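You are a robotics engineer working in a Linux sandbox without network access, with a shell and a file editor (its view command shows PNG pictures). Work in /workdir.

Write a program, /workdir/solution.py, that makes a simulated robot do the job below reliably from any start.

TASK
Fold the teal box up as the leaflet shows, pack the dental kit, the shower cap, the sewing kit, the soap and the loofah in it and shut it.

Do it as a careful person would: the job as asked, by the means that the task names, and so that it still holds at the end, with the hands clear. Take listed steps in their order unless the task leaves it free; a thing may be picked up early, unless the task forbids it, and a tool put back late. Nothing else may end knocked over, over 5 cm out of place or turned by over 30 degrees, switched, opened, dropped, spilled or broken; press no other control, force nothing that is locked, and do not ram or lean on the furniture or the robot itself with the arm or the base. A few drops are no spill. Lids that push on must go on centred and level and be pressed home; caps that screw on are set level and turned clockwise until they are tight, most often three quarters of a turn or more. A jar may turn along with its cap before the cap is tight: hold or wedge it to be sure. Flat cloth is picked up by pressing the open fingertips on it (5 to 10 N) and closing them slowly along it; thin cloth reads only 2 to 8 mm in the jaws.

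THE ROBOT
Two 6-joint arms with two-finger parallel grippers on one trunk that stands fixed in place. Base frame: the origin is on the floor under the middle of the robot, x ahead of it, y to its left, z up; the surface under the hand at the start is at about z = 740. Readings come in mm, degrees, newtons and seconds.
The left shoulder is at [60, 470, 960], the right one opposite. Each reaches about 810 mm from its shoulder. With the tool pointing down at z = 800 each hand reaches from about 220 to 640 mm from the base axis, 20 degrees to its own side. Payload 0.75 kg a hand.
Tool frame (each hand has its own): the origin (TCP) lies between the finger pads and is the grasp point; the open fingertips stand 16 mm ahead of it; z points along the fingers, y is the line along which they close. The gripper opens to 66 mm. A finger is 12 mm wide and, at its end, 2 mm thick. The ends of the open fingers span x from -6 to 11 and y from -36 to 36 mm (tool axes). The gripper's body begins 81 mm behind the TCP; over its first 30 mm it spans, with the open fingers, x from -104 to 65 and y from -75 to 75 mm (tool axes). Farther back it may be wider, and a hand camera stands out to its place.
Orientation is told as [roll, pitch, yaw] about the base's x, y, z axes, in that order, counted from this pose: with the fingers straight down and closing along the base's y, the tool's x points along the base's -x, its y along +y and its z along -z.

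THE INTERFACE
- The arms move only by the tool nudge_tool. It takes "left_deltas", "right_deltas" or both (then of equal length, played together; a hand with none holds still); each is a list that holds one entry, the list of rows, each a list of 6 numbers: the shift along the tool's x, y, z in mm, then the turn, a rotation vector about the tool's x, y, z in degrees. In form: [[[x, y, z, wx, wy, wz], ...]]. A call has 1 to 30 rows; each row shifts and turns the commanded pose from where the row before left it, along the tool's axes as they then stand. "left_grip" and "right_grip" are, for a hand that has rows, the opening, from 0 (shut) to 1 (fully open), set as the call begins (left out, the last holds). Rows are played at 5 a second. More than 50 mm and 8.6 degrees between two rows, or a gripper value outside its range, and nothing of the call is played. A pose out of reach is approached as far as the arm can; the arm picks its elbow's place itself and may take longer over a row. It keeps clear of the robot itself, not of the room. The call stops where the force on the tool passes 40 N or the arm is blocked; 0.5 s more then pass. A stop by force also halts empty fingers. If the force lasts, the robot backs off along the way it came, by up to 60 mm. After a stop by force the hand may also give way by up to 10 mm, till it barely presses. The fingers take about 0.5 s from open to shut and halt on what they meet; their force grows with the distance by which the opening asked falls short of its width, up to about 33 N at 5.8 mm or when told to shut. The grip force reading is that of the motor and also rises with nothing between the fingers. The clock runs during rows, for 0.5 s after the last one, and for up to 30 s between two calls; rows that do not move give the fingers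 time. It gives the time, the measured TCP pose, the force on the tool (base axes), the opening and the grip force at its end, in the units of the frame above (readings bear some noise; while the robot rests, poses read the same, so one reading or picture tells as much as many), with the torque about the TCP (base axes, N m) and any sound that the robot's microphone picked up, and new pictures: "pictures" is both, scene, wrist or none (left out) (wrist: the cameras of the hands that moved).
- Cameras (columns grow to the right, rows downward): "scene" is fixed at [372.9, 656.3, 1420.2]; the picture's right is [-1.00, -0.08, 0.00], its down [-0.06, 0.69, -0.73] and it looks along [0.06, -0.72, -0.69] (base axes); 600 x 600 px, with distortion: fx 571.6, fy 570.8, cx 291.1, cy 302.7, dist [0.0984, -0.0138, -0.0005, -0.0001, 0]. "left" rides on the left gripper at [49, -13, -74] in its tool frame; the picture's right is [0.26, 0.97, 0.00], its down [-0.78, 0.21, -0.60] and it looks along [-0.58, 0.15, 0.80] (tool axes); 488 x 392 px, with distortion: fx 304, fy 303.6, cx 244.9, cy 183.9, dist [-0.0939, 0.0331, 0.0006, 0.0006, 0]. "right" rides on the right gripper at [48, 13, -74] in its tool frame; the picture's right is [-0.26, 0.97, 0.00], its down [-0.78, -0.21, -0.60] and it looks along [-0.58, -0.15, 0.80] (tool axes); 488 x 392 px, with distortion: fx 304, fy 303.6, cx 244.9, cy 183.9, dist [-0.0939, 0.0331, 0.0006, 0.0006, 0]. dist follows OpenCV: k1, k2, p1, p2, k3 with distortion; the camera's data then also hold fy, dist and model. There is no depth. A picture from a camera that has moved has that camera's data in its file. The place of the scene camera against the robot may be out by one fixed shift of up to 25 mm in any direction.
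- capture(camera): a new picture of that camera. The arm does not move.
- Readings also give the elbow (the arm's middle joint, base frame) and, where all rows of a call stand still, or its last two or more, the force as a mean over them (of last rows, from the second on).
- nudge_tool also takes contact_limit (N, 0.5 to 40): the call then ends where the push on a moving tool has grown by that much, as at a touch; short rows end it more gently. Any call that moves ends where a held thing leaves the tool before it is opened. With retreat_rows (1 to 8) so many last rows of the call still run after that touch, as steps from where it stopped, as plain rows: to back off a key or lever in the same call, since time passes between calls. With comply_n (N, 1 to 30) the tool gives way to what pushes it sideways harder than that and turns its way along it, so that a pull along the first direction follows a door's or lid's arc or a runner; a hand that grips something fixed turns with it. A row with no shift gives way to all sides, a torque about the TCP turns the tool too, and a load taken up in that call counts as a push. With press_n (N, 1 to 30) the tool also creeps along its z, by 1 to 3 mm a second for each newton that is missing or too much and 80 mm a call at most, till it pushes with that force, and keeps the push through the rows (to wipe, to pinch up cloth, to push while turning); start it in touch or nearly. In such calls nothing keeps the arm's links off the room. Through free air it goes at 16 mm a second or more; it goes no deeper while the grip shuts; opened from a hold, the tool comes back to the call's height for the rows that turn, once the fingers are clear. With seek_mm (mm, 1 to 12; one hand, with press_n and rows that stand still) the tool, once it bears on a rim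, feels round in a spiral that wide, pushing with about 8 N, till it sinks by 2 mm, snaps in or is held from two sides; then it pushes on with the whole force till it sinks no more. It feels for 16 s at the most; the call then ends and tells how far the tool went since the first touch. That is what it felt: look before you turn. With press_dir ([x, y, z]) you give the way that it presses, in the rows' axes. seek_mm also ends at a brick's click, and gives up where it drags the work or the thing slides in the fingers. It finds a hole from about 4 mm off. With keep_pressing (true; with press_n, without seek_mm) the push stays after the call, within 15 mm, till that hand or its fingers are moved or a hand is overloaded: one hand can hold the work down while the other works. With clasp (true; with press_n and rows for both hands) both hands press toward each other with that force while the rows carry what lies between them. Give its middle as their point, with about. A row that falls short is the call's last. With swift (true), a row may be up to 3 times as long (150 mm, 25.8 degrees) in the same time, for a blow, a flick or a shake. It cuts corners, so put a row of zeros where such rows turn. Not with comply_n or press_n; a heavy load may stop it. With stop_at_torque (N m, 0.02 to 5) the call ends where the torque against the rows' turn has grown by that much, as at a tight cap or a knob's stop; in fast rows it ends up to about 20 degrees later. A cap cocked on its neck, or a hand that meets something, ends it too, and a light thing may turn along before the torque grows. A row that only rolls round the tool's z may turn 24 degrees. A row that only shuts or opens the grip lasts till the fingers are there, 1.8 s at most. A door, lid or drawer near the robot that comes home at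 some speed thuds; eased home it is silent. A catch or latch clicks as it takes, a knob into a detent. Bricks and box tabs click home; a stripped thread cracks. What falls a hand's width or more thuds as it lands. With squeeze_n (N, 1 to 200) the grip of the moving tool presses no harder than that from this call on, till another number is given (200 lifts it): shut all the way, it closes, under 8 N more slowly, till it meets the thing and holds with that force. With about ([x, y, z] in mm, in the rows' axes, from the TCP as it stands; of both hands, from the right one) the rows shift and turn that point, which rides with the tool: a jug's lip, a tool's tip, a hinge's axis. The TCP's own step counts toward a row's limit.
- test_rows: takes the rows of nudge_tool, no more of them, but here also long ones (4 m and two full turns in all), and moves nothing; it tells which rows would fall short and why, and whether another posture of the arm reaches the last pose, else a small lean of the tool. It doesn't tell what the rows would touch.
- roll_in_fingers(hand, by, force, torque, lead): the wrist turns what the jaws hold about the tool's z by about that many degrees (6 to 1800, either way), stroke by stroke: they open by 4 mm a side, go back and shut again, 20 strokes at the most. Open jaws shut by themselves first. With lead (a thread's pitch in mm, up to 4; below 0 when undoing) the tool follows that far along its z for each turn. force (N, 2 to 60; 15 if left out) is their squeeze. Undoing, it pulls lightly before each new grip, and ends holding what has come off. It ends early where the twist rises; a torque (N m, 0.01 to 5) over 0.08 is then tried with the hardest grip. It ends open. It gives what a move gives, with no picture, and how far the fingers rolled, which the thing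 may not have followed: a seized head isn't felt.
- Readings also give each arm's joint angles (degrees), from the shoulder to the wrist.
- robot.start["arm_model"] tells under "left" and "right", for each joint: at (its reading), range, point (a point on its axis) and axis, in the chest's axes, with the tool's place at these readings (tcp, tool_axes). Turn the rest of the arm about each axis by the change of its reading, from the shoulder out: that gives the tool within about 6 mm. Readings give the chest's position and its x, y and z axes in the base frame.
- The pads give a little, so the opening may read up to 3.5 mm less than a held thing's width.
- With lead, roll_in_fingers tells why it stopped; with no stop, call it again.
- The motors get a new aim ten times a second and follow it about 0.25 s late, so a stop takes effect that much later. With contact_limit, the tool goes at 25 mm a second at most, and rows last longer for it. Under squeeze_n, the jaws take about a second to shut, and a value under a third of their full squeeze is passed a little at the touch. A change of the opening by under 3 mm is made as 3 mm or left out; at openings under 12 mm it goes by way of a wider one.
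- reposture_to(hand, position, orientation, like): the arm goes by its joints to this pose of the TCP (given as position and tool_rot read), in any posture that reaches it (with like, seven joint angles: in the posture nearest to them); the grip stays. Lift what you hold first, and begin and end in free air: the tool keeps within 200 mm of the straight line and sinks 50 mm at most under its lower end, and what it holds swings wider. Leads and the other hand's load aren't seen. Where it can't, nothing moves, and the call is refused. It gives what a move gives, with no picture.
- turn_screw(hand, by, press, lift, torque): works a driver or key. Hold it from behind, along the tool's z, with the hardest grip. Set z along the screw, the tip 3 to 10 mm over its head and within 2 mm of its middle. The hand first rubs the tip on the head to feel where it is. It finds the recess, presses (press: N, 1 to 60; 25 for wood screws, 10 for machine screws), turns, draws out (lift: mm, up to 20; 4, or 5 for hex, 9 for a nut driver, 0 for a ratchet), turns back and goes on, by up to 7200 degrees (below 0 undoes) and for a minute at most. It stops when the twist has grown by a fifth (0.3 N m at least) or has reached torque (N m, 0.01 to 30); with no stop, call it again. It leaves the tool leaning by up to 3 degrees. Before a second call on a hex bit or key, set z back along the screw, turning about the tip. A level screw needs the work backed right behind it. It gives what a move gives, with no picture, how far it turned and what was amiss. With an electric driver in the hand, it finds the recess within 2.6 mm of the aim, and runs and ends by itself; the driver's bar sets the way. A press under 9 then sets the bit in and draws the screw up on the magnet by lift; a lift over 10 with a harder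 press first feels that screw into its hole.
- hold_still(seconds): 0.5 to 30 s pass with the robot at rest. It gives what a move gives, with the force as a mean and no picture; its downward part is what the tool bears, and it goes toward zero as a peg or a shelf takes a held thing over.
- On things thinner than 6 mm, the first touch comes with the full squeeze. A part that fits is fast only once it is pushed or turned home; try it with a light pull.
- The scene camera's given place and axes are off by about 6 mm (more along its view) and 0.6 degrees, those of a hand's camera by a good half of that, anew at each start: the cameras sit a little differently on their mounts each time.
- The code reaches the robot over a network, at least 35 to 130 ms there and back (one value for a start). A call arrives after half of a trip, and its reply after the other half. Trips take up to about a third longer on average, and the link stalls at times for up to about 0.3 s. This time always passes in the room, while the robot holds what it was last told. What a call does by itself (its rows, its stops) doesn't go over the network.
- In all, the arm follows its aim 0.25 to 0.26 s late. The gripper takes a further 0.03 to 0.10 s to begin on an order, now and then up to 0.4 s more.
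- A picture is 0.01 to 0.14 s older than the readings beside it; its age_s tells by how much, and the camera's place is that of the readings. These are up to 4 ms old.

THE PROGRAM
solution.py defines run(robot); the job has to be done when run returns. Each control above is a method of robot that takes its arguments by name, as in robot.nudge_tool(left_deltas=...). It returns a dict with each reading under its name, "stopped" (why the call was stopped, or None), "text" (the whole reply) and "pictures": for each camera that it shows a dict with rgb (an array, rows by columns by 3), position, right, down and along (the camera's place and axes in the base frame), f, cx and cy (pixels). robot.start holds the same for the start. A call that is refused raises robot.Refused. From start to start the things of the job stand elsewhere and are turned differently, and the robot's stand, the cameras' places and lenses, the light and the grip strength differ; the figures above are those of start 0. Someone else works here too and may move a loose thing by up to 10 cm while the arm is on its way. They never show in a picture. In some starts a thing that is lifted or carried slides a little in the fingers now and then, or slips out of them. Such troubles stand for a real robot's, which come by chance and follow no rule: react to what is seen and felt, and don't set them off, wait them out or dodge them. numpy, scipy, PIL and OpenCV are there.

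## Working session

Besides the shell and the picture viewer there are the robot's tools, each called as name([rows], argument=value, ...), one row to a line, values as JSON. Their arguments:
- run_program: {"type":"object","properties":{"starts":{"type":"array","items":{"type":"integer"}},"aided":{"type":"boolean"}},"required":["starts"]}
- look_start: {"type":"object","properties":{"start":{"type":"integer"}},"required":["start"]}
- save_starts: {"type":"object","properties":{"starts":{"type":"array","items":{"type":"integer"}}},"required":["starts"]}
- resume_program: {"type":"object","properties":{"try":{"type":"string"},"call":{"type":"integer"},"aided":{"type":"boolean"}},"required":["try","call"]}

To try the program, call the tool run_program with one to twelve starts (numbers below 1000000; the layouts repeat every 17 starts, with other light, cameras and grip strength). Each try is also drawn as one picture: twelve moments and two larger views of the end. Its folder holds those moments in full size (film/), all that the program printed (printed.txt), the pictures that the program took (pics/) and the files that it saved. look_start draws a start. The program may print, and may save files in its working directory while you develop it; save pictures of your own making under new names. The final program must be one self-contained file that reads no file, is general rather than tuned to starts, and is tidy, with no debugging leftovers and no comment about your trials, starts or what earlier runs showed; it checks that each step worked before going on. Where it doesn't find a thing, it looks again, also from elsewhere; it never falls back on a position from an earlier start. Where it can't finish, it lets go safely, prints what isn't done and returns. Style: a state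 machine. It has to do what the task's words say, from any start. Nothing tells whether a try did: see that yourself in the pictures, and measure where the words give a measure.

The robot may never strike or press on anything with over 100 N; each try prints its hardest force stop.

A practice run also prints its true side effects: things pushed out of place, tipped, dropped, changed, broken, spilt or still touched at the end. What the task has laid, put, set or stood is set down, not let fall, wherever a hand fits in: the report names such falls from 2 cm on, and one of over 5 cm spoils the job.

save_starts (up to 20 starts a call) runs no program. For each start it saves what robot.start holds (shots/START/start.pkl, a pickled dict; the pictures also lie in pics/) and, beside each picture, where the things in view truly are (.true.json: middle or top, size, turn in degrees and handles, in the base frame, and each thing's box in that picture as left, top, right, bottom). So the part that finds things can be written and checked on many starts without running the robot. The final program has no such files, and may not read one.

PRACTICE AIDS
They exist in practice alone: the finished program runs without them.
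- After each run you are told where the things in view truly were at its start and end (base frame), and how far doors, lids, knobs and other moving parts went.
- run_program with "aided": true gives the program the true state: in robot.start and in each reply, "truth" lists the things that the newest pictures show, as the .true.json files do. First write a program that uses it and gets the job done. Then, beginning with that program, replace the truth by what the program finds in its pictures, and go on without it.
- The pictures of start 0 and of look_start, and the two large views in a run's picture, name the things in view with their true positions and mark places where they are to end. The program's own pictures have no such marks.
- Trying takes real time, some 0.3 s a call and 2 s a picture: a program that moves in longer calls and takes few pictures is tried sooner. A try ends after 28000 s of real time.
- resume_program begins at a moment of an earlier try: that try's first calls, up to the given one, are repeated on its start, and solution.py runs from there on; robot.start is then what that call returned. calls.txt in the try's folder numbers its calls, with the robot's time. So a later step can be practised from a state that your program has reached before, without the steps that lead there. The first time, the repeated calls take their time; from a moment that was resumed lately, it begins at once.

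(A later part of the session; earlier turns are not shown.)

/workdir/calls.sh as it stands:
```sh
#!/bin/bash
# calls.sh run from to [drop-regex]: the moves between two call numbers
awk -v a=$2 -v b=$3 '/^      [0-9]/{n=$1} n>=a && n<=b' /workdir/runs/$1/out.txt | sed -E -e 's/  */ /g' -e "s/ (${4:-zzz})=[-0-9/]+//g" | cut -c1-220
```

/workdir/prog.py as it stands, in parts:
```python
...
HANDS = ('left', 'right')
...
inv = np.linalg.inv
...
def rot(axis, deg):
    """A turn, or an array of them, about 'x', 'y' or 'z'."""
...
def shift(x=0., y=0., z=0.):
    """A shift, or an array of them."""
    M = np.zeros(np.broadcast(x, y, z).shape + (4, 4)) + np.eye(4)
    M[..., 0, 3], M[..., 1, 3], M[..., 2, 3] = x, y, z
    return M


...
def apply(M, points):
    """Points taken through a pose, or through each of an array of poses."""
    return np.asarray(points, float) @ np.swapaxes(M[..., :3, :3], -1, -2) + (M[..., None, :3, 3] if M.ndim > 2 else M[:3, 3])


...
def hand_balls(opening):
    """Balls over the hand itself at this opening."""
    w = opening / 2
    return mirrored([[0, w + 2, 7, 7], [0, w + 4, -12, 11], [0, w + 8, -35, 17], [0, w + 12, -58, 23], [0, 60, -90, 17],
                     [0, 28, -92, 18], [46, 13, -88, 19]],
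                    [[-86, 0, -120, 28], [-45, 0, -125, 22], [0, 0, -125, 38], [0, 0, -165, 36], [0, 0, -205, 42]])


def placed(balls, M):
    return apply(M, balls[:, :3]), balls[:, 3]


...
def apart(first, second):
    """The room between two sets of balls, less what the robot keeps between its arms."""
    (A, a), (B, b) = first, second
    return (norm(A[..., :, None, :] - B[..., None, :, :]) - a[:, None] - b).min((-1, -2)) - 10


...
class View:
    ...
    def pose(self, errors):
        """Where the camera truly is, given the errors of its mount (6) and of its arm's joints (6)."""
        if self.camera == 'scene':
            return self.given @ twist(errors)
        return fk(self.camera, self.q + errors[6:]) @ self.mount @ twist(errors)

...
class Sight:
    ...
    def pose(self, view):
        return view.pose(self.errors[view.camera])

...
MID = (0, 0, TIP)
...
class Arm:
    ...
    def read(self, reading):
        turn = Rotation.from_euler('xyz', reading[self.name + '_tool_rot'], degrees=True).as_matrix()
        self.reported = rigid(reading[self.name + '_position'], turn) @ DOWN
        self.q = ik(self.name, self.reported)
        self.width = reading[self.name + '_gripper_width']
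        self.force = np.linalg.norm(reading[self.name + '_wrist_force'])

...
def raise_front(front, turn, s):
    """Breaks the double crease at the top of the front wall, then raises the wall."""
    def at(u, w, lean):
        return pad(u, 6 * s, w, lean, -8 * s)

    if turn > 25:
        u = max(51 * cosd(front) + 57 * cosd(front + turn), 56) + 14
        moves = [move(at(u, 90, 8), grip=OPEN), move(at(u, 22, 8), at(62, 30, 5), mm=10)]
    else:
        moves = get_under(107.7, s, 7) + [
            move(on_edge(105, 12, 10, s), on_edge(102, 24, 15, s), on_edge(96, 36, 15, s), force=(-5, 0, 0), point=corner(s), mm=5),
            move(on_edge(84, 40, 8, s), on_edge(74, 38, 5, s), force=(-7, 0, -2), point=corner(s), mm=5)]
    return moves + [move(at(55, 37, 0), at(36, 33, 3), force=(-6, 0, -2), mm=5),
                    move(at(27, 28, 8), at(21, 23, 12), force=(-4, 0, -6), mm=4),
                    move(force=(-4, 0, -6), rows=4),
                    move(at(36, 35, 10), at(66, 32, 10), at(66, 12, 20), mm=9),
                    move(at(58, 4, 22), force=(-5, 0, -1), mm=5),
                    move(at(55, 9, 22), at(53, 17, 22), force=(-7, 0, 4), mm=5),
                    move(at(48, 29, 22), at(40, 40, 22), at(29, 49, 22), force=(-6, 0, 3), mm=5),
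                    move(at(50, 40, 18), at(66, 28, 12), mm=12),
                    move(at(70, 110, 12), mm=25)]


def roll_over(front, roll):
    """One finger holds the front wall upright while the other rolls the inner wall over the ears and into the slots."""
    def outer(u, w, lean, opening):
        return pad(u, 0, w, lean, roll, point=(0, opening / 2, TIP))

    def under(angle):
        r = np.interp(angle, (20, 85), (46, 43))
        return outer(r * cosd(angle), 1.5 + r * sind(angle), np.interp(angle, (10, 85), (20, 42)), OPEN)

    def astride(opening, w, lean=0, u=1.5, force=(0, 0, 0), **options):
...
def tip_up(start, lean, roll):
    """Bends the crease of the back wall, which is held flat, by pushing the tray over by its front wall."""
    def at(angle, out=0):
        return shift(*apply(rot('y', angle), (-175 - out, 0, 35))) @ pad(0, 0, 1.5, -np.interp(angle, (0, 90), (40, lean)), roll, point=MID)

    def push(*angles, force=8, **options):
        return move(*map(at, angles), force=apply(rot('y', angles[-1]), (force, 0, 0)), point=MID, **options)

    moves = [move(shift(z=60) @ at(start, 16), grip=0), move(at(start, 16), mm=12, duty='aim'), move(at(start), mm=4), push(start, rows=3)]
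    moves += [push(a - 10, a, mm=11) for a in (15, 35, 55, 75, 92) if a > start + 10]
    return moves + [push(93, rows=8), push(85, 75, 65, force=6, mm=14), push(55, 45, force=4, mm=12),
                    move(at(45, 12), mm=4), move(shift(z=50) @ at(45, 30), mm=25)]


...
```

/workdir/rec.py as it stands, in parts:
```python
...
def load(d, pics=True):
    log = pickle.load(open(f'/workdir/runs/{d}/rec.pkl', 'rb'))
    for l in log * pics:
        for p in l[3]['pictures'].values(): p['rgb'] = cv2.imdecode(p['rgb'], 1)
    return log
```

View /workdir/runs/067_start4/film.png

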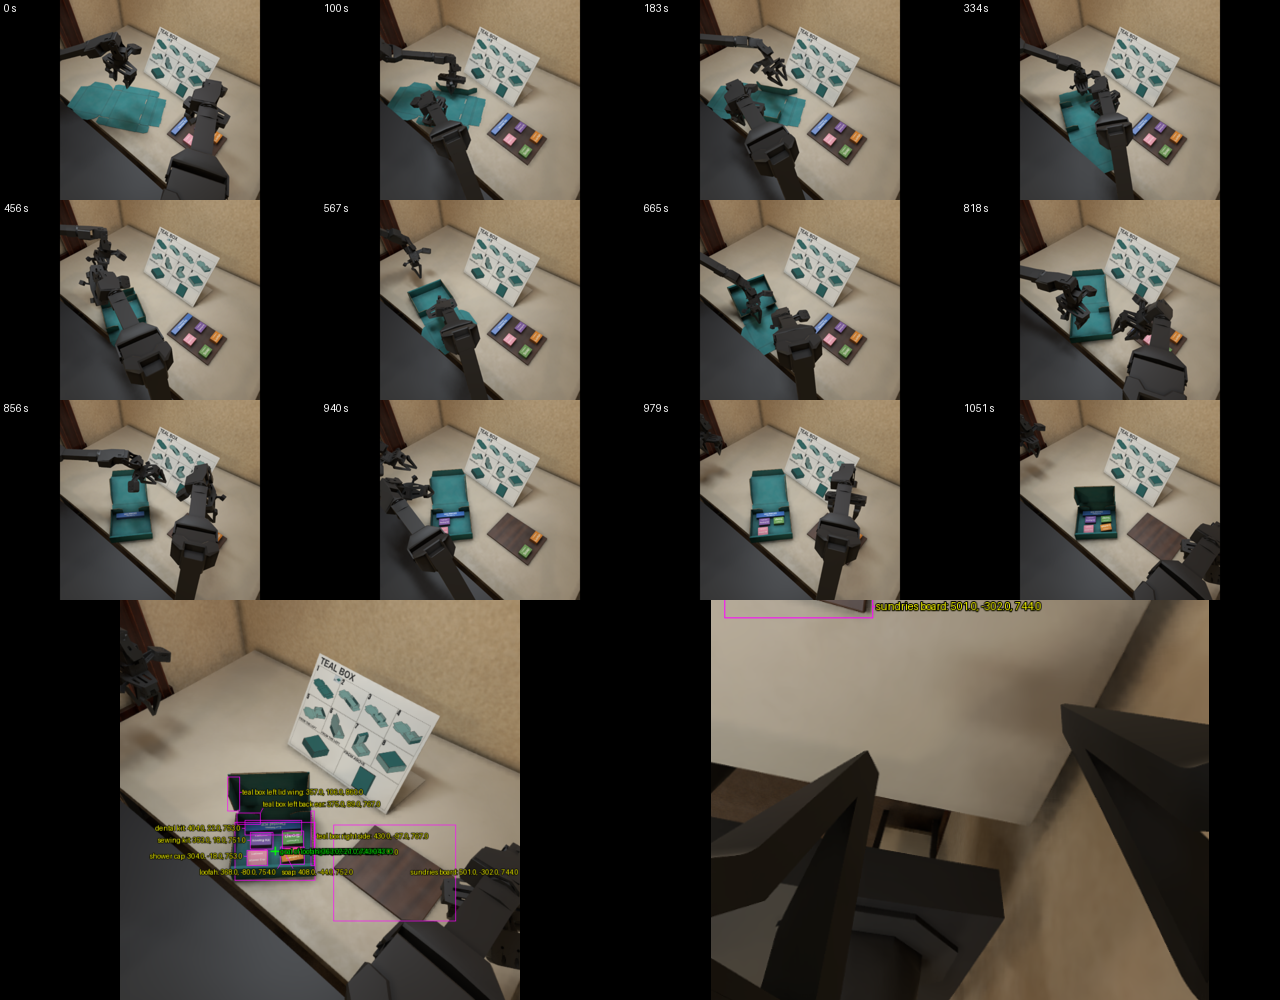

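```bash
cd /workdir && ./calls.sh 067_start4 596 640 'R|L|rbe|lbe|rfe|lfe|fr|to|in'; ls runs/067_start4 | head -50 | tr '\n' ' '; cat ov.py
```

```text
 596 R[38 -37 79] e[0 1 -2] F[1 1 -6] g63 335,-6,741/-43/0 ba=33 rw=97
 597 L[68 135 147] e[1 -3 2] F[2 0 2] g66 R[95 -131 204] e[-1 -3 -1] F[1 6 -2] g66 335,-6,741/-43/0 ba=33 fl=58 rw=97 lw=87
 see 600 box [331.1 -5.4 316.7 0. ] err [-3.9 0.6] -0.3 tilt 0 moved 2 ba=32/33 fl=58/58 rw=97/97 lw=88/87
 see 600 loofah True [332.6 -53.7 743. 136.8] ('err', array([-4.4, 1.3]), np.float64(-0.2), 754.0, 0)
== 600 t1006 real1371 fold shut left margin 28
 601 L[-3 243 170] e[-3 0 -5] F[11 2 -1] g66 R[90 -86 86] e[0 -2 -1] F[0 -2 2] g0 335,-6,741/-43/0 fl=58 rw=97 lw=87
 see 605 box [329.5 -3.5 316.4 0. ] err [-5.5 2.5] -0.6 tilt 0 moved 3 ba=33/33 fl=59/58 rw=95/97 lw=90/87
 606 R[89 -86 56] e[-1 -2 -1] F[0 2 3] g0 335,-6,741/-43/0 fl=58 rw=97 lw=87
 607 R[89 -86 55] e[-1 -2 -2] F[2 3 21] g0 335,-6,742/-43/0 fl=58 rw=97 lw=87
 609 L[157 -1 174] e[1 2 -1] F[-2 8 -2] g66 R[-172 -89 55] e[-2 1 -2] F[4 0 21] g0 335,-6,742/-43/0 fl=58 rw=97 lw=87
 610 L[156 -1 94] e[0 2 0] F[0 -1 3] g66 R[-172 -89 55] e[-2 1 -2] F[4 -2 21] g0 335,-6,742/-43/0 ba=33 fl=58 rw=97 lw=87
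 611 L[-150 -2 127] e[2 -1 0] F[5 8 1] g66 R[-172 -89 55] e[-1 1 -2] F[0 -1 23] g0 335,-6,742/-43/0 li=58 fl=58 rw=97 lw=88
 612 L[-133 3 114] e[-1 1 -3] F[-4 -9 0] g66 R[-172 -89 55] e[-1 1 -2] F[4 -3 23] g0 335,-6,741/-43/0 li=63 fl=59 rw=97 lw=88
 613 L[-142 3 101] e[-10 4 -2] F[3 7 0] g58 R[-172 -89 55] e[-1 1 -2] F[-4 1 21] g0 335,-6,742/-43/0 li=68 fl=63 rw=97 lw=88
 614 L[-148 3 98] e[-19 6 1] F[5 10 4] g48 R[-172 -90 55] e[-1 1 -2] F[-6 1 20] g0 335,-6,741/-43/0 li=70 fl=65 rw=97 lw=88
 615 L[-149 -2 89] e[-14 3 22] F[11 23 25] g50 R[-172 -91 55] e[-1 -1 -2] F[-8 -1 22] g0 336,-7,741/-43/0 li=71 fl=78 rw=97 lw=88
 616 L[-157 0 97] e[-8 1 26] F[2 13 26] g66 R[-172 -92 55] e[-1 -2 -2] F[-2 -1 20] g0 336,-7,741/-43/0 li=72 fl=59 rw=97 lw=88
 617 R[-173 -95 56] e[-2 -5 -1] F[-1 -2 1] g0 338,-10,741/-43/0 li=72 fl=59 rw=97 lw=88
 618 R[-175 -99 109] e[-4 -8 -13] F[1 -4 -14] g0 355,-12,776/-40/20 li=89 fl=-3 rw=97 lw=88
 619 L[-153 -2 59] e[1 -1 5] F[4 9 12] g66 349,-10,741/-42/0 li=89 fl=2 rw=97 lw=88
 620 L[-154 -3 59] e[0 -2 5] F[5 8 22] g66 349,-11,741/-42/0 li=88 fl=3 rw=97 lw=88
 621 L[-154 -3 63] e[0 -2 1] F[-5 -10 -3] g66 349,-11,741/-42/0 li=87 fl=18 rw=97 lw=88
 622 L[-153 1 142] e[1 2 -2] F[-1 0 -4] g66 349,-11,741/-42/0 li=72 fl=23 rw=97 lw=88
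 623 L[-196 -60 201] e[1 0 0] F[6 -6 -1] g66 R[-24 51 221] e[-4 0 -5] F[0 2 -4] g66 350,-1,741/-40/0 ba=51 li=52 fl=24 rw=97 lw=88
 see 627 box [344.7 -0.4 320.4 0. ] err [-5.3 0.6] 0.4 tilt 0 moved 20 ba=95/51 li=83/52 fl=90/24 rw=92/97 lw=92/88
== 627 t1044 real1440 finish
 628 L[-278 420 172] e[-1 -1 -2] F[-3 -4 -1] g66 R[361 -349 174] e[-1 1 0] F[6 4 -2] g66 362,-22,741/-48/0 lw=88
The box is folded, packed and shut.
== end 628 t1051 real1446 ['back', 'dental kit', 'flap', 'front', 'inner', 'left', 'left_back_ear', 'left_front_ear', 'left_wing', 'loofah', 'right', 'right_back_ear', 'right_front_ear', 'right_wing', 'sewing kit', 'show
calls.txt film film.png job110.pkl job134.pkl job153.pkl job166.pkl job189.pkl job21.pkl job214.pkl job249.pkl job284.pkl job318.pkl job333.pkl job346.pkl job374.pkl job405.pkl job434.pkl job446.pkl job477.pkl job492.pkl job512.pkl job518.pkl job539.pkl job54.pkl job560.pkl job581.pkl job600.pkl job627.pkl job86.pkl out.txt pics printed.txt rec.pkl seen.pkl solution.py """ov.py run call... : the pictures of these calls with the outline of the job saved next after them (or before, with -b)"""
import sys, glob, re, rec, devjob
from tv import *
def job_near(d, c, before=False):
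    ns = sorted(int(re.findall(r'job(\d+)', f)[0]) for f in glob.glob(f'/workdir/runs/{d}/job*.pkl'))
    n = next((n for n in ns[::-1] if n <= c), ns[0]) if before else next((n for n in ns if n >= c), ns[-1])
    return pickle.load(open(f'/workdir/runs/{d}/job{n}.pkl', 'rb'))
job_after = job_near
def at(L, c):
    return max(i for i, l in enumerate(L) if l[0] <= c)
def views_at(L, c):
    c = at(L, c)
    r = next(l[3] for l in L[c::-1] if 'left_position' in l[3])
    return [View(k, dict(p, rgb=cv2.imdecode(p['rgb'], 1)), None if k == 'scene' else A(k, r)) for k, p in L[c][3]['pictures'].items()]
def true_box(L, c, like):
    T = {}
    for l in L[:at(L, c) + 1]: T.update({t['name'].replace('teal box ', ''): t for t in l[3].get('truth') or []})
    return BOX.state(like, **{n: T.get(devjob.tname(n, T), {}).get('now', 0) for n in BOX.names[1:]}), T
if __name__ == '__main__':
    before = '-b' in sys.argv; args = [a for a in sys.argv[1:] if a != '-b']
    d = args[0]; L = rec.load(d, False); ims = []
    for c in map(int, args[1:]):
        J = job_near(d, c, before)
        ims += [draw(J['sight'], v, [(BOX, J['box'])] + [(ITEMS[n], s) for n, s in J['items'].items()]) for v in views_at(L, c)]
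    tile(ims, min(3, len(ims)), 1.3 if len(ims) < 4 else 1.1)
```

```bash
cd /workdir && cat rec.py; python3 - <<'E'
import rec, numpy as np
from prog import *
np.set_printoptions(precision=1, suppress=True)
L = rec.load('067_start4', False)
for l in L:
    if 609 <= l[0] <= 623:
        T = {t['name'].replace('teal box ', ''): t for t in l[3].get('truth') or []}
        b = T.get('teal box'); F = inv(shift(*b['centre'][:2], 740) @ rot('z', b['yaw']))
        print(l[0], l[1], ' '.join('%s %.1f %s' % (k, T[k]['now'], apply(F, T[k]['centre'])) for k in T if k in ('back wall', 'lid', 'lid flap', 'flap', 'front wall','inner wall') or 'flap' in k), [x for x in l[3]['text'].split('\n') if 'heard' in x])
print(T.keys()); print(T['lid'])
E
```

```text
"""Development wrapper: records replies, logs truth, saves and resumes the job."""
import sys, pickle, time, cv2, numpy as np, traceback
np.set_printoptions(precision=1, suppress=True, linewidth=220)
class Rec:
    def __init__(s, robot):
        s.robot, s.start, s.Refused, s.log, s.truth, s.calls, s.t0 = robot, robot.start, robot.Refused, [], {}, 0, time.time()
        s.seen = []; s.keep('start', {}, robot.start)
    def keep(s, name, args, r):
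        s.now = {t['name'].replace('teal box ', ''): t for t in r.get('truth') or []}; s.truth.update(s.now)
        pics = {c: dict(p, rgb=cv2.imencode('.png', p['rgb'])[1]) for c, p in (r.get('pictures') or {}).items()}
        s.log.append((s.calls, name, args, dict(r, pictures=pics), time.time() - s.t0))
    def __getattr__(s, name):
        def call(**args):
            r = getattr(s.robot, name)(**args); s.calls += 1; s.keep(name, args, r); return r
        return call
    def dump(s): pickle.dump(s.log, open('rec.pkl', 'wb')); pickle.dump(s.seen, open('seen.pkl', 'wb'))
def load(d, pics=True):
    log = pickle.load(open(f'/workdir/runs/{d}/rec.pkl', 'rb'))
    for l in log * pics:
        for p in l[3]['pictures'].values(): p['rgb'] = cv2.imdecode(p['rgb'], 1)
    return log
609 nudge_tool lid flap 58.4 [  2.3 267.4 138. ] front wall 90.0 [ -0.2 -86.3  27. ] inner wall 87.4 [  0.1 -79.2  27. ] lid -0.9 [  2.  198.7  73. ] []
610 nudge_tool lid flap 58.4 [  2.3 267.4 138. ] lid -0.9 [  2.  198.7  73. ] front wall 90.0 [ -0.2 -86.3  27. ] inner wall 87.4 [  0.1 -79.2  27. ] back wall 33.2 [  1.7 108.2  16. ] []
611 nudge_tool lid flap 58.4 [  0.3 -72.2 127. ] lid 58.4 [ 1.3 16.2 95. ] front wall 90.1 [ -0.2 -86.3  27. ] inner wall 87.4 [  0.1 -79.2  27. ] []
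612 nudge_tool lid flap 59.1 [  0.1 -77.8 114. ] lid 63.1 [ 0.4 12.7 89. ] front wall 90.2 [ -0.2 -86.3  27. ] inner wall 87.4 [  0.1 -79.2  27. ] []
613 nudge_tool lid flap 63.4 [ -0.  -82.1  98. ] lid 68.2 [ 0.3  9.9 82. ] inner wall 87.4 [  0.1 -79.2  27. ] front wall 90.2 [ -0.2 -86.3  27. ] []
614 nudge_tool lid flap 65.1 [ -0.  -82.1  91. ] lid 70.2 [ 1.   9.2 80. ] inner wall 87.3 [  0.1 -79.2  27. ] front wall 90.2 [ -0.2 -86.3  27. ] []
615 nudge_tool lid flap 78.3 [  0.1 -79.2  85. ] inner wall 85.5 [  0.1 -79.2  27. ] front wall 89.7 [  0.5 -87.   27. ] lid 71.4 [ 0.3  8.5 78. ] []
616 nudge_tool lid flap 59.0 [ -0.1 -84.9  89. ] lid 71.6 [ 0.3  8.5 78. ] inner wall 84.7 [  0.7 -80.   27. ] front wall 89.5 [  0.5 -87.   27. ] []
617 nudge_tool lid flap 59.0 [ -0.1 -84.9  87. ] lid 72.2 [-1.1  8.5 77. ] inner wall 84.4 [ -0.7 -79.9  27. ] front wall 89.4 [ -0.9 -87.   27. ] []
618 nudge_tool lid flap -3.2 [-18.5 -97.8  87. ] inner wall 84.4 [ -7.7 -79.5  60. ] front wall 89.5 [ -8.3 -86.6  60. ] lid 88.7 [-17.3   5.1  85. ] []
619 nudge_tool lid flap 2.5 [  0.5 -97.7  55. ] inner wall 84.4 [  0.8 -80.1  27. ] front wall 89.5 [  0.4 -87.1  27. ] lid 88.6 [ 0.2  4.2 54. ] []
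620 nudge_tool lid flap 2.8 [  0.5 -97.7  55. ] inner wall 84.4 [  0.8 -80.1  27. ] front wall 89.5 [  0.4 -87.1  27. ] lid 88.5 [ 0.2  4.2 54. ] []
621 nudge_tool lid flap 17.6 [  0.5 -97.7  54. ] inner wall 84.4 [  0.8 -80.1  27. ] front wall 89.5 [  0.4 -87.1  27. ] lid 87.2 [ 0.2  4.2 56. ] []
622 nudge_tool lid flap 22.8 [  0.8 -80.1 116. ] lid 71.9 [ 0.1 16.3 84. ] front wall 89.5 [  0.4 -87.1  27. ] inner wall 84.4 [  0.8 -80.1  27. ] []
623 nudge_tool lid flap 24.3 [ -0.2  70.3 217. ] lid 51.7 [ -0.5 100.1 121. ] back wall 50.9 [ -1.  102.3  21. ] []
dict_keys(['teal box', 'dental kit', 'inside', 'shower cap', 'sewing kit', 'soap', 'loofah', 'lid flap', 'lid', 'left lid wing', 'right lid wing', 'left back ear', 'wall top', 'left side', 'back wall', 'right back ear'])
{'name': 'teal box lid', 'centre': [414.0, 76.0, 861.0], 'moves': 'turns', 'axis': [0.77, -0.64, 0.0], 'pivot': [426.0, 90.0, 781.0], 'now': 51.7, 'shut_open': [90.0, 0.0]}
```

```bash
cd /workdir && python3 ov.py 608 625 626 627
```

```text
Traceback (most recent call last):
  File "/workdir/ov.py", line 21, in <module>
    d = args[0]; L = rec.load(d, False); ims = []
                     ~~~~~~~~^^^^^^^^^^
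  File "/workdir/rec.py", line 18, in load
    log = pickle.load(open(f'/workdir/runs/{d}/rec.pkl', 'rb'))
                      ~~~~^^^^^^^^^^^^^^^^^^^^^^^^^^^^^^^^^^^^
FileNotFoundError: [Errno 2] No such file or directory: '/workdir/runs/608/rec.pkl'
```

View /workdir/v/a.png

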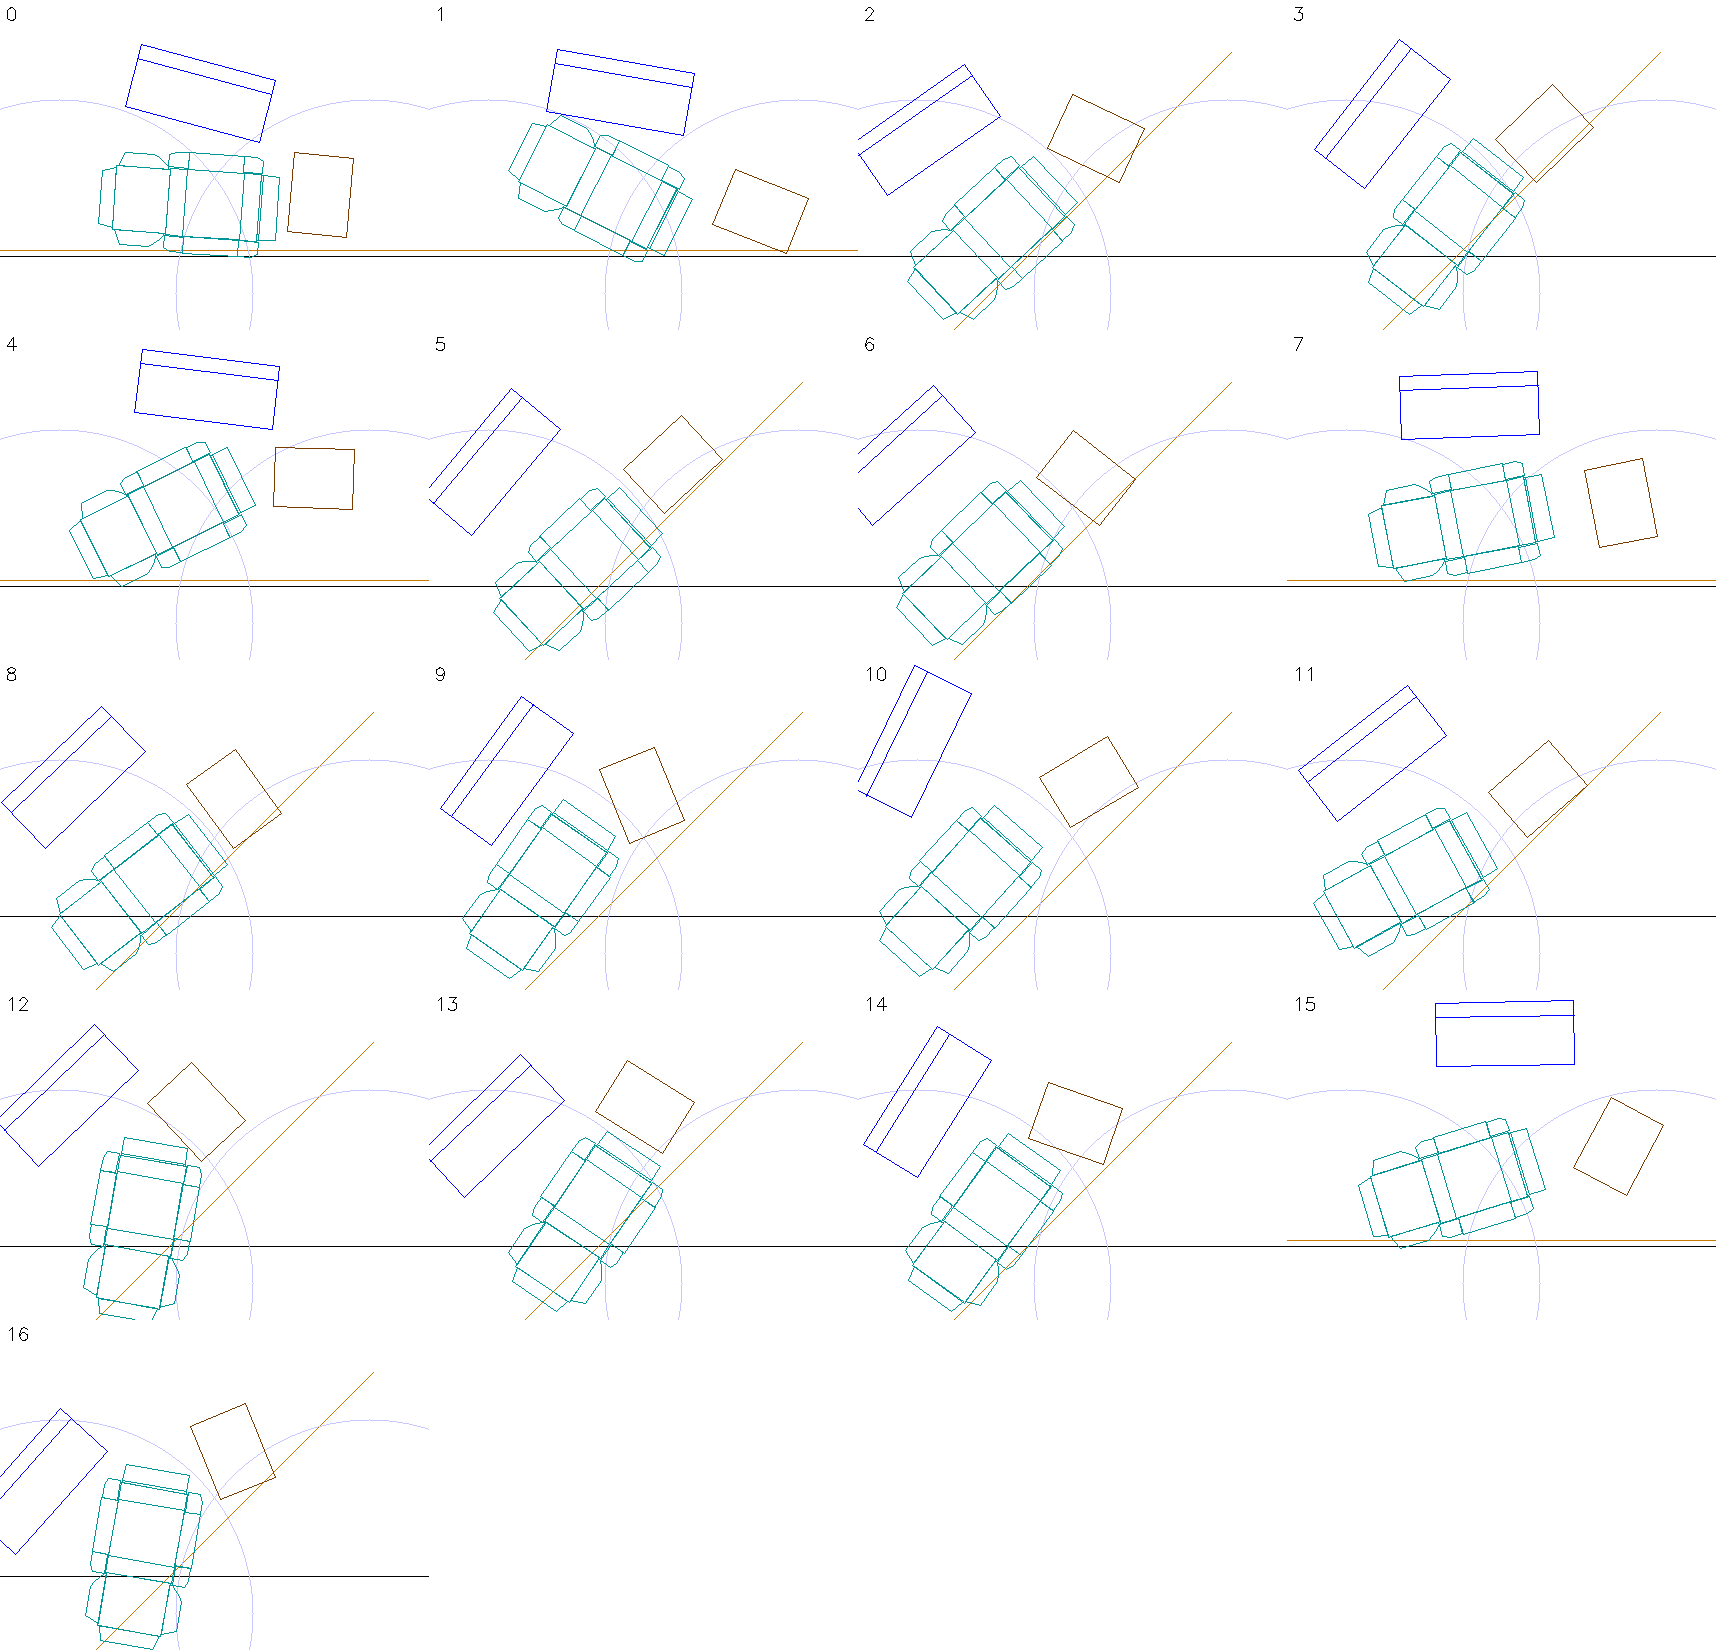

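```bash
cd /workdir && python3 ov.py -b 067_start4 603 604 605 608; python3 - <<'E'
import rec, numpy as np, pickle, devjob
from prog import *
np.set_printoptions(precision=2, suppress=True, linewidth=200)
L = rec.load('067_start4', False); J = pickle.load(open('runs/067_start4/job600.pkl','rb'))
F = inv(shift(329.5,-3.5,740)@rot('z',316.4))
for l in L:
    if l[0] in (612,614,615,616,617):
        for h in HANDS:
            a = J['hands'].arm[h]; a.read(l[3]); M = F @ a.pose()
            print(l[0], h, apply(M, MID).round(0), 'x', M[:3,0], 'y', M[:3,1], 'z', M[:3,2], 'T', np.array(l[3][h+'_wrist_torque'])@inv(F)[:3,:3])
        print(apart(*[placed(hand_balls(J['hands'].arm[h].width), J['hands'].arm[h].pose()) for h in HANDS])+10, l[3]['text'].split('\n')[0][:200])
for n,s in J['items'].items(): print(n, apply(F, s[:3]), s[3]-316.4)
E
```

```text
612 left [ -3. -46. 114.] x [-0.94  0.01 -0.34] y [ 0.08  0.98 -0.19] z [ 0.33 -0.21 -0.92] T [0.06 0.1  0.  ]
612 right [ 89. -85.  55.] x [-0.82 -0.    0.57] y [-0.  1.  0.] z [-0.57  0.   -0.82] T [-0.16  0.22  0.16]
91.02698274997312 time: 1026.0
614 left [ -3. -61.  98.] x [-0.94  0.02 -0.34] y [-0.01  1.    0.09] z [ 0.34  0.09 -0.94] T [-0.1  -0.01 -0.03]
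614 right [ 90. -85.  55.] x [-0.82 -0.    0.57] y [0. 1. 0.] z [-0.57  0.   -0.82] T [ 0.12  0.14 -0.01]
71.86868223668557 time: 1028.9
615 left [  2. -63.  89.] x [-0.93  0.01 -0.36] y [-0.11  0.95  0.31] z [ 0.35  0.32 -0.88] T [0.62 0.26 0.43]
615 right [ 91. -85.  55.] x [-0.82  0.03  0.57] y [ 0.03  1.   -0.01] z [-0.57  0.01 -0.82] T [-0.03  0.83 -0.27]
60.94748214404605 time: 1031.4
616 left [  0. -70.  97.] x [-0.93 -0.01 -0.37] y [-0.01  1.   -0.02] z [ 0.37 -0.01 -0.93] T [1.1  0.5  0.61]
616 right [ 92. -85.  55.] x [-0.82  0.04  0.57] y [ 0.03  1.   -0.02] z [-0.57  0.01 -0.82] T [-0.03  0.95 -0.45]
75.09538109144107 time: 1033.0
617 left [  2. -71.  96.] x [-0.93 -0.   -0.37] y [ 0.01  1.   -0.02] z [ 0.37 -0.02 -0.93] T [0.79 0.38 0.38]
617 right [ 95. -86.  56.] x [-0.82  0.05  0.58] y [ 0.04  1.   -0.02] z [-0.58  0.01 -0.82] T [-0.02  0.57 -0.3 ]
76.09672850942457 time: 1034.1
dental kit [-2.48 59.58  3.  ] -180.49827646650488
shower cap [-40.63 -40.71   3.  ] -359.48019531407505
sewing kit [-33.48  19.39   3.  ] -359.80126975319797
soap [41.87 17.74  3.  ] -179.68312016972467
loofah [ 36.85 -34.28   3.  ] -179.61493057593884
```

View /workdir/v/a.png

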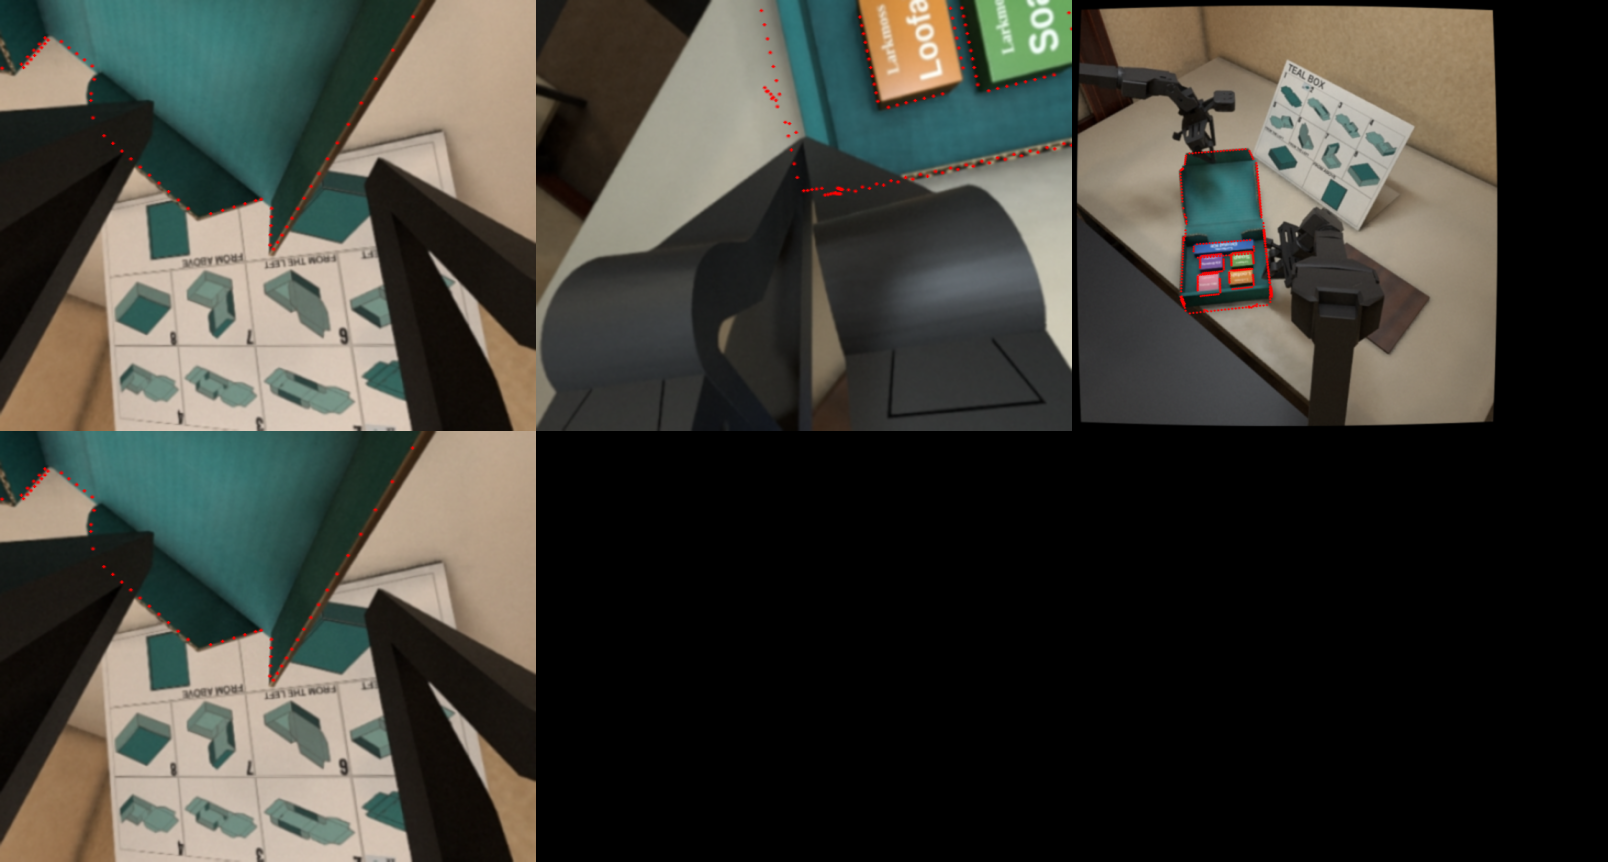

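```bash
cd /workdir && ./calls.sh 067_start15 165 186 'R|rbe|rfe|lfe' ; python3 ov.py 067_start15 168 173 193; echo; ./calls.sh 067_start4 134 150 'R|rbe|rfe|lfe'
```

```text
 167 L[-91 120 84] e[0 -2 -1] F[2 0 3] g60 419,22,742/-21/0 L=90 lbe=-42
 168 R[-76 -180 30] e[-1 -2 -3] F[2 7 -4] g0 419,22,742/-21/0 L=90 lbe=-42
 see 171 box [410.9 24.3 -21.1 0. ] err [-8.1 2.3] -0.1 tilt 0 moved 1 L=91/90 lbe=1/-42
 172 R[-75 -180 3] e[0 -1 0] F[1 0 7] g0 419,22,742/-21/0 L=90 lbe=-42
 173 R[-75 -180 3] e[0 -2 0] F[1 3 21] g0 419,23,742/-21/0 L=90 lbe=-42
 175 L[-11 -36 84] e[1 2 -1] F[-2 1 3] g60 R[-26 263 3] e[0 2 0] F[-1 -2 22] g0 419,23,742/-21/0 L=90 lbe=-42
 176 L[-10 -39 61] e[1 0 -1] F[-1 0 3] g60 R[-26 263 3] e[0 2 0] F[-1 -3 21] g0 419,23,742/-21/0 L=90 lbe=-42
 177 L[-10 -39 38] e[1 0 0] F[0 1 2] g60 R[-26 263 3] e[0 2 0] F[0 -1 22] g0 419,23,742/-21/0 L=90 lbe=-42
 178 L[-10 -39 37] e[1 0 -1] F[-1 0 2] g0 R[-26 263 3] e[0 2 0] F[-1 -3 21] g0 419,23,742/-21/0 L=90 lbe=-42
left_back_ear: the card is not between the jaws
 179 L[-93 122 37] e[-2 0 0] F[0 -1 1] g14 419,23,742/-21/0 L=90 lbe=-42
 180 L[-92 122 114] e[-1 0 0] F[0 0 -5] g14 419,23,742/-21/0 L=90 lbe=-42
 181 R[-75 -180 4] e[0 -2 1] F[1 -1 10] g0 419,22,742/-21/0 L=90 lbe=-42
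 182 R[-75 -177 68] e[0 1 0] F[0 0 -5] g0 419,22,742/-21/0 L=90 lbe=-42
 183 L[-46 46 216] e[1 1 -2] F[2 -2 -3] g66 R[-215 -24 277] e[-1 0 -1] F[1 3 -3] g66 419,22,742/-21/0 L=90 lbe=-42
 see 186 box [411.2 23.9 -21.1 0. ] err [-7.8 1.9] -0.1 tilt 0 moved 1 L=90/90 lbe=1/-42
== 186 t316 real446 fold left_back_ear left margin 28

 135 L[-91 123 81] e[0 1 -4] F[0 -1 3] g60 R[-73 -174 34] e[2 4 1] F[-9 -3 3] g0 420,98,742/26/0 L=88 lbe=-36
 see 138 box [415.4 97.9 26. 0. ] err [-4.6 -0.1] -0.0 tilt 0 moved 1 L=91/88 lbe=0/-36
 139 R[-76 -177 3] e[-1 1 0] F[0 0 5] g0 420,98,742/26/0 L=88 lbe=-36
 140 R[-75 -177 3] e[0 1 0] F[5 2 23] g0 420,98,742/26/0 L=88 lbe=-36
 142 L[-12 -39 82] e[-1 -1 -3] F[2 -5 1] g60 R[-26 260 3] e[0 -1 0] F[-6 -2 24] g0 420,98,742/26/0 L=88 lbe=-36
 143 L[-11 -41 59] e[0 -2 -3] F[1 2 4] g60 R[-26 260 3] e[0 -1 0] F[-4 -1 24] g0 420,98,742/26/0 L=88 lbe=-36
 144 L[-12 -39 38] e[-1 0 0] F[0 1 3] g60 R[-26 260 3] e[0 -1 0] F[-5 -2 24] g0 420,98,742/26/0 L=88 lbe=-36
 145 L[-12 -39 38] e[-1 -1 0] F[0 2 2] g0 R[-26 260 3] e[0 -1 0] F[-5 -2 24] g0 420,98,742/26/0 L=88 lbe=-36
left_back_ear: the card is not between the jaws
 146 L[-90 121 38] e[0 -1 0] F[-1 6 1] g14 420,98,742/26/0 L=88 lbe=-36
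 147 L[-90 121 114] e[0 -1 0] F[1 0 -5] g14 420,98,742/26/0 L=88 lbe=-36
 148 R[-75 -177 3] e[0 1 0] F[5 2 10] g0 420,98,742/26/0 L=88 lbe=-36
 149 R[-75 -177 64] e[0 1 -4] F[1 -1 -5] g0 420,97,742/26/0 L=88 lbe=-36
 150 L[8 73 197] e[-1 0 -2] F[0 0 -4] g66 R[-225 0 170] e[-1 2 -4] F[7 6 0] g66 420,97,742/26/0 L=88 lbe=-36
 see 153 box [415.6 98.1 26.1 0. ] err [-4.4 1.1] 0.1 tilt 0 moved 1 L=89/88 lbe=-36/-36
== 153 t247 real337 move_box
```

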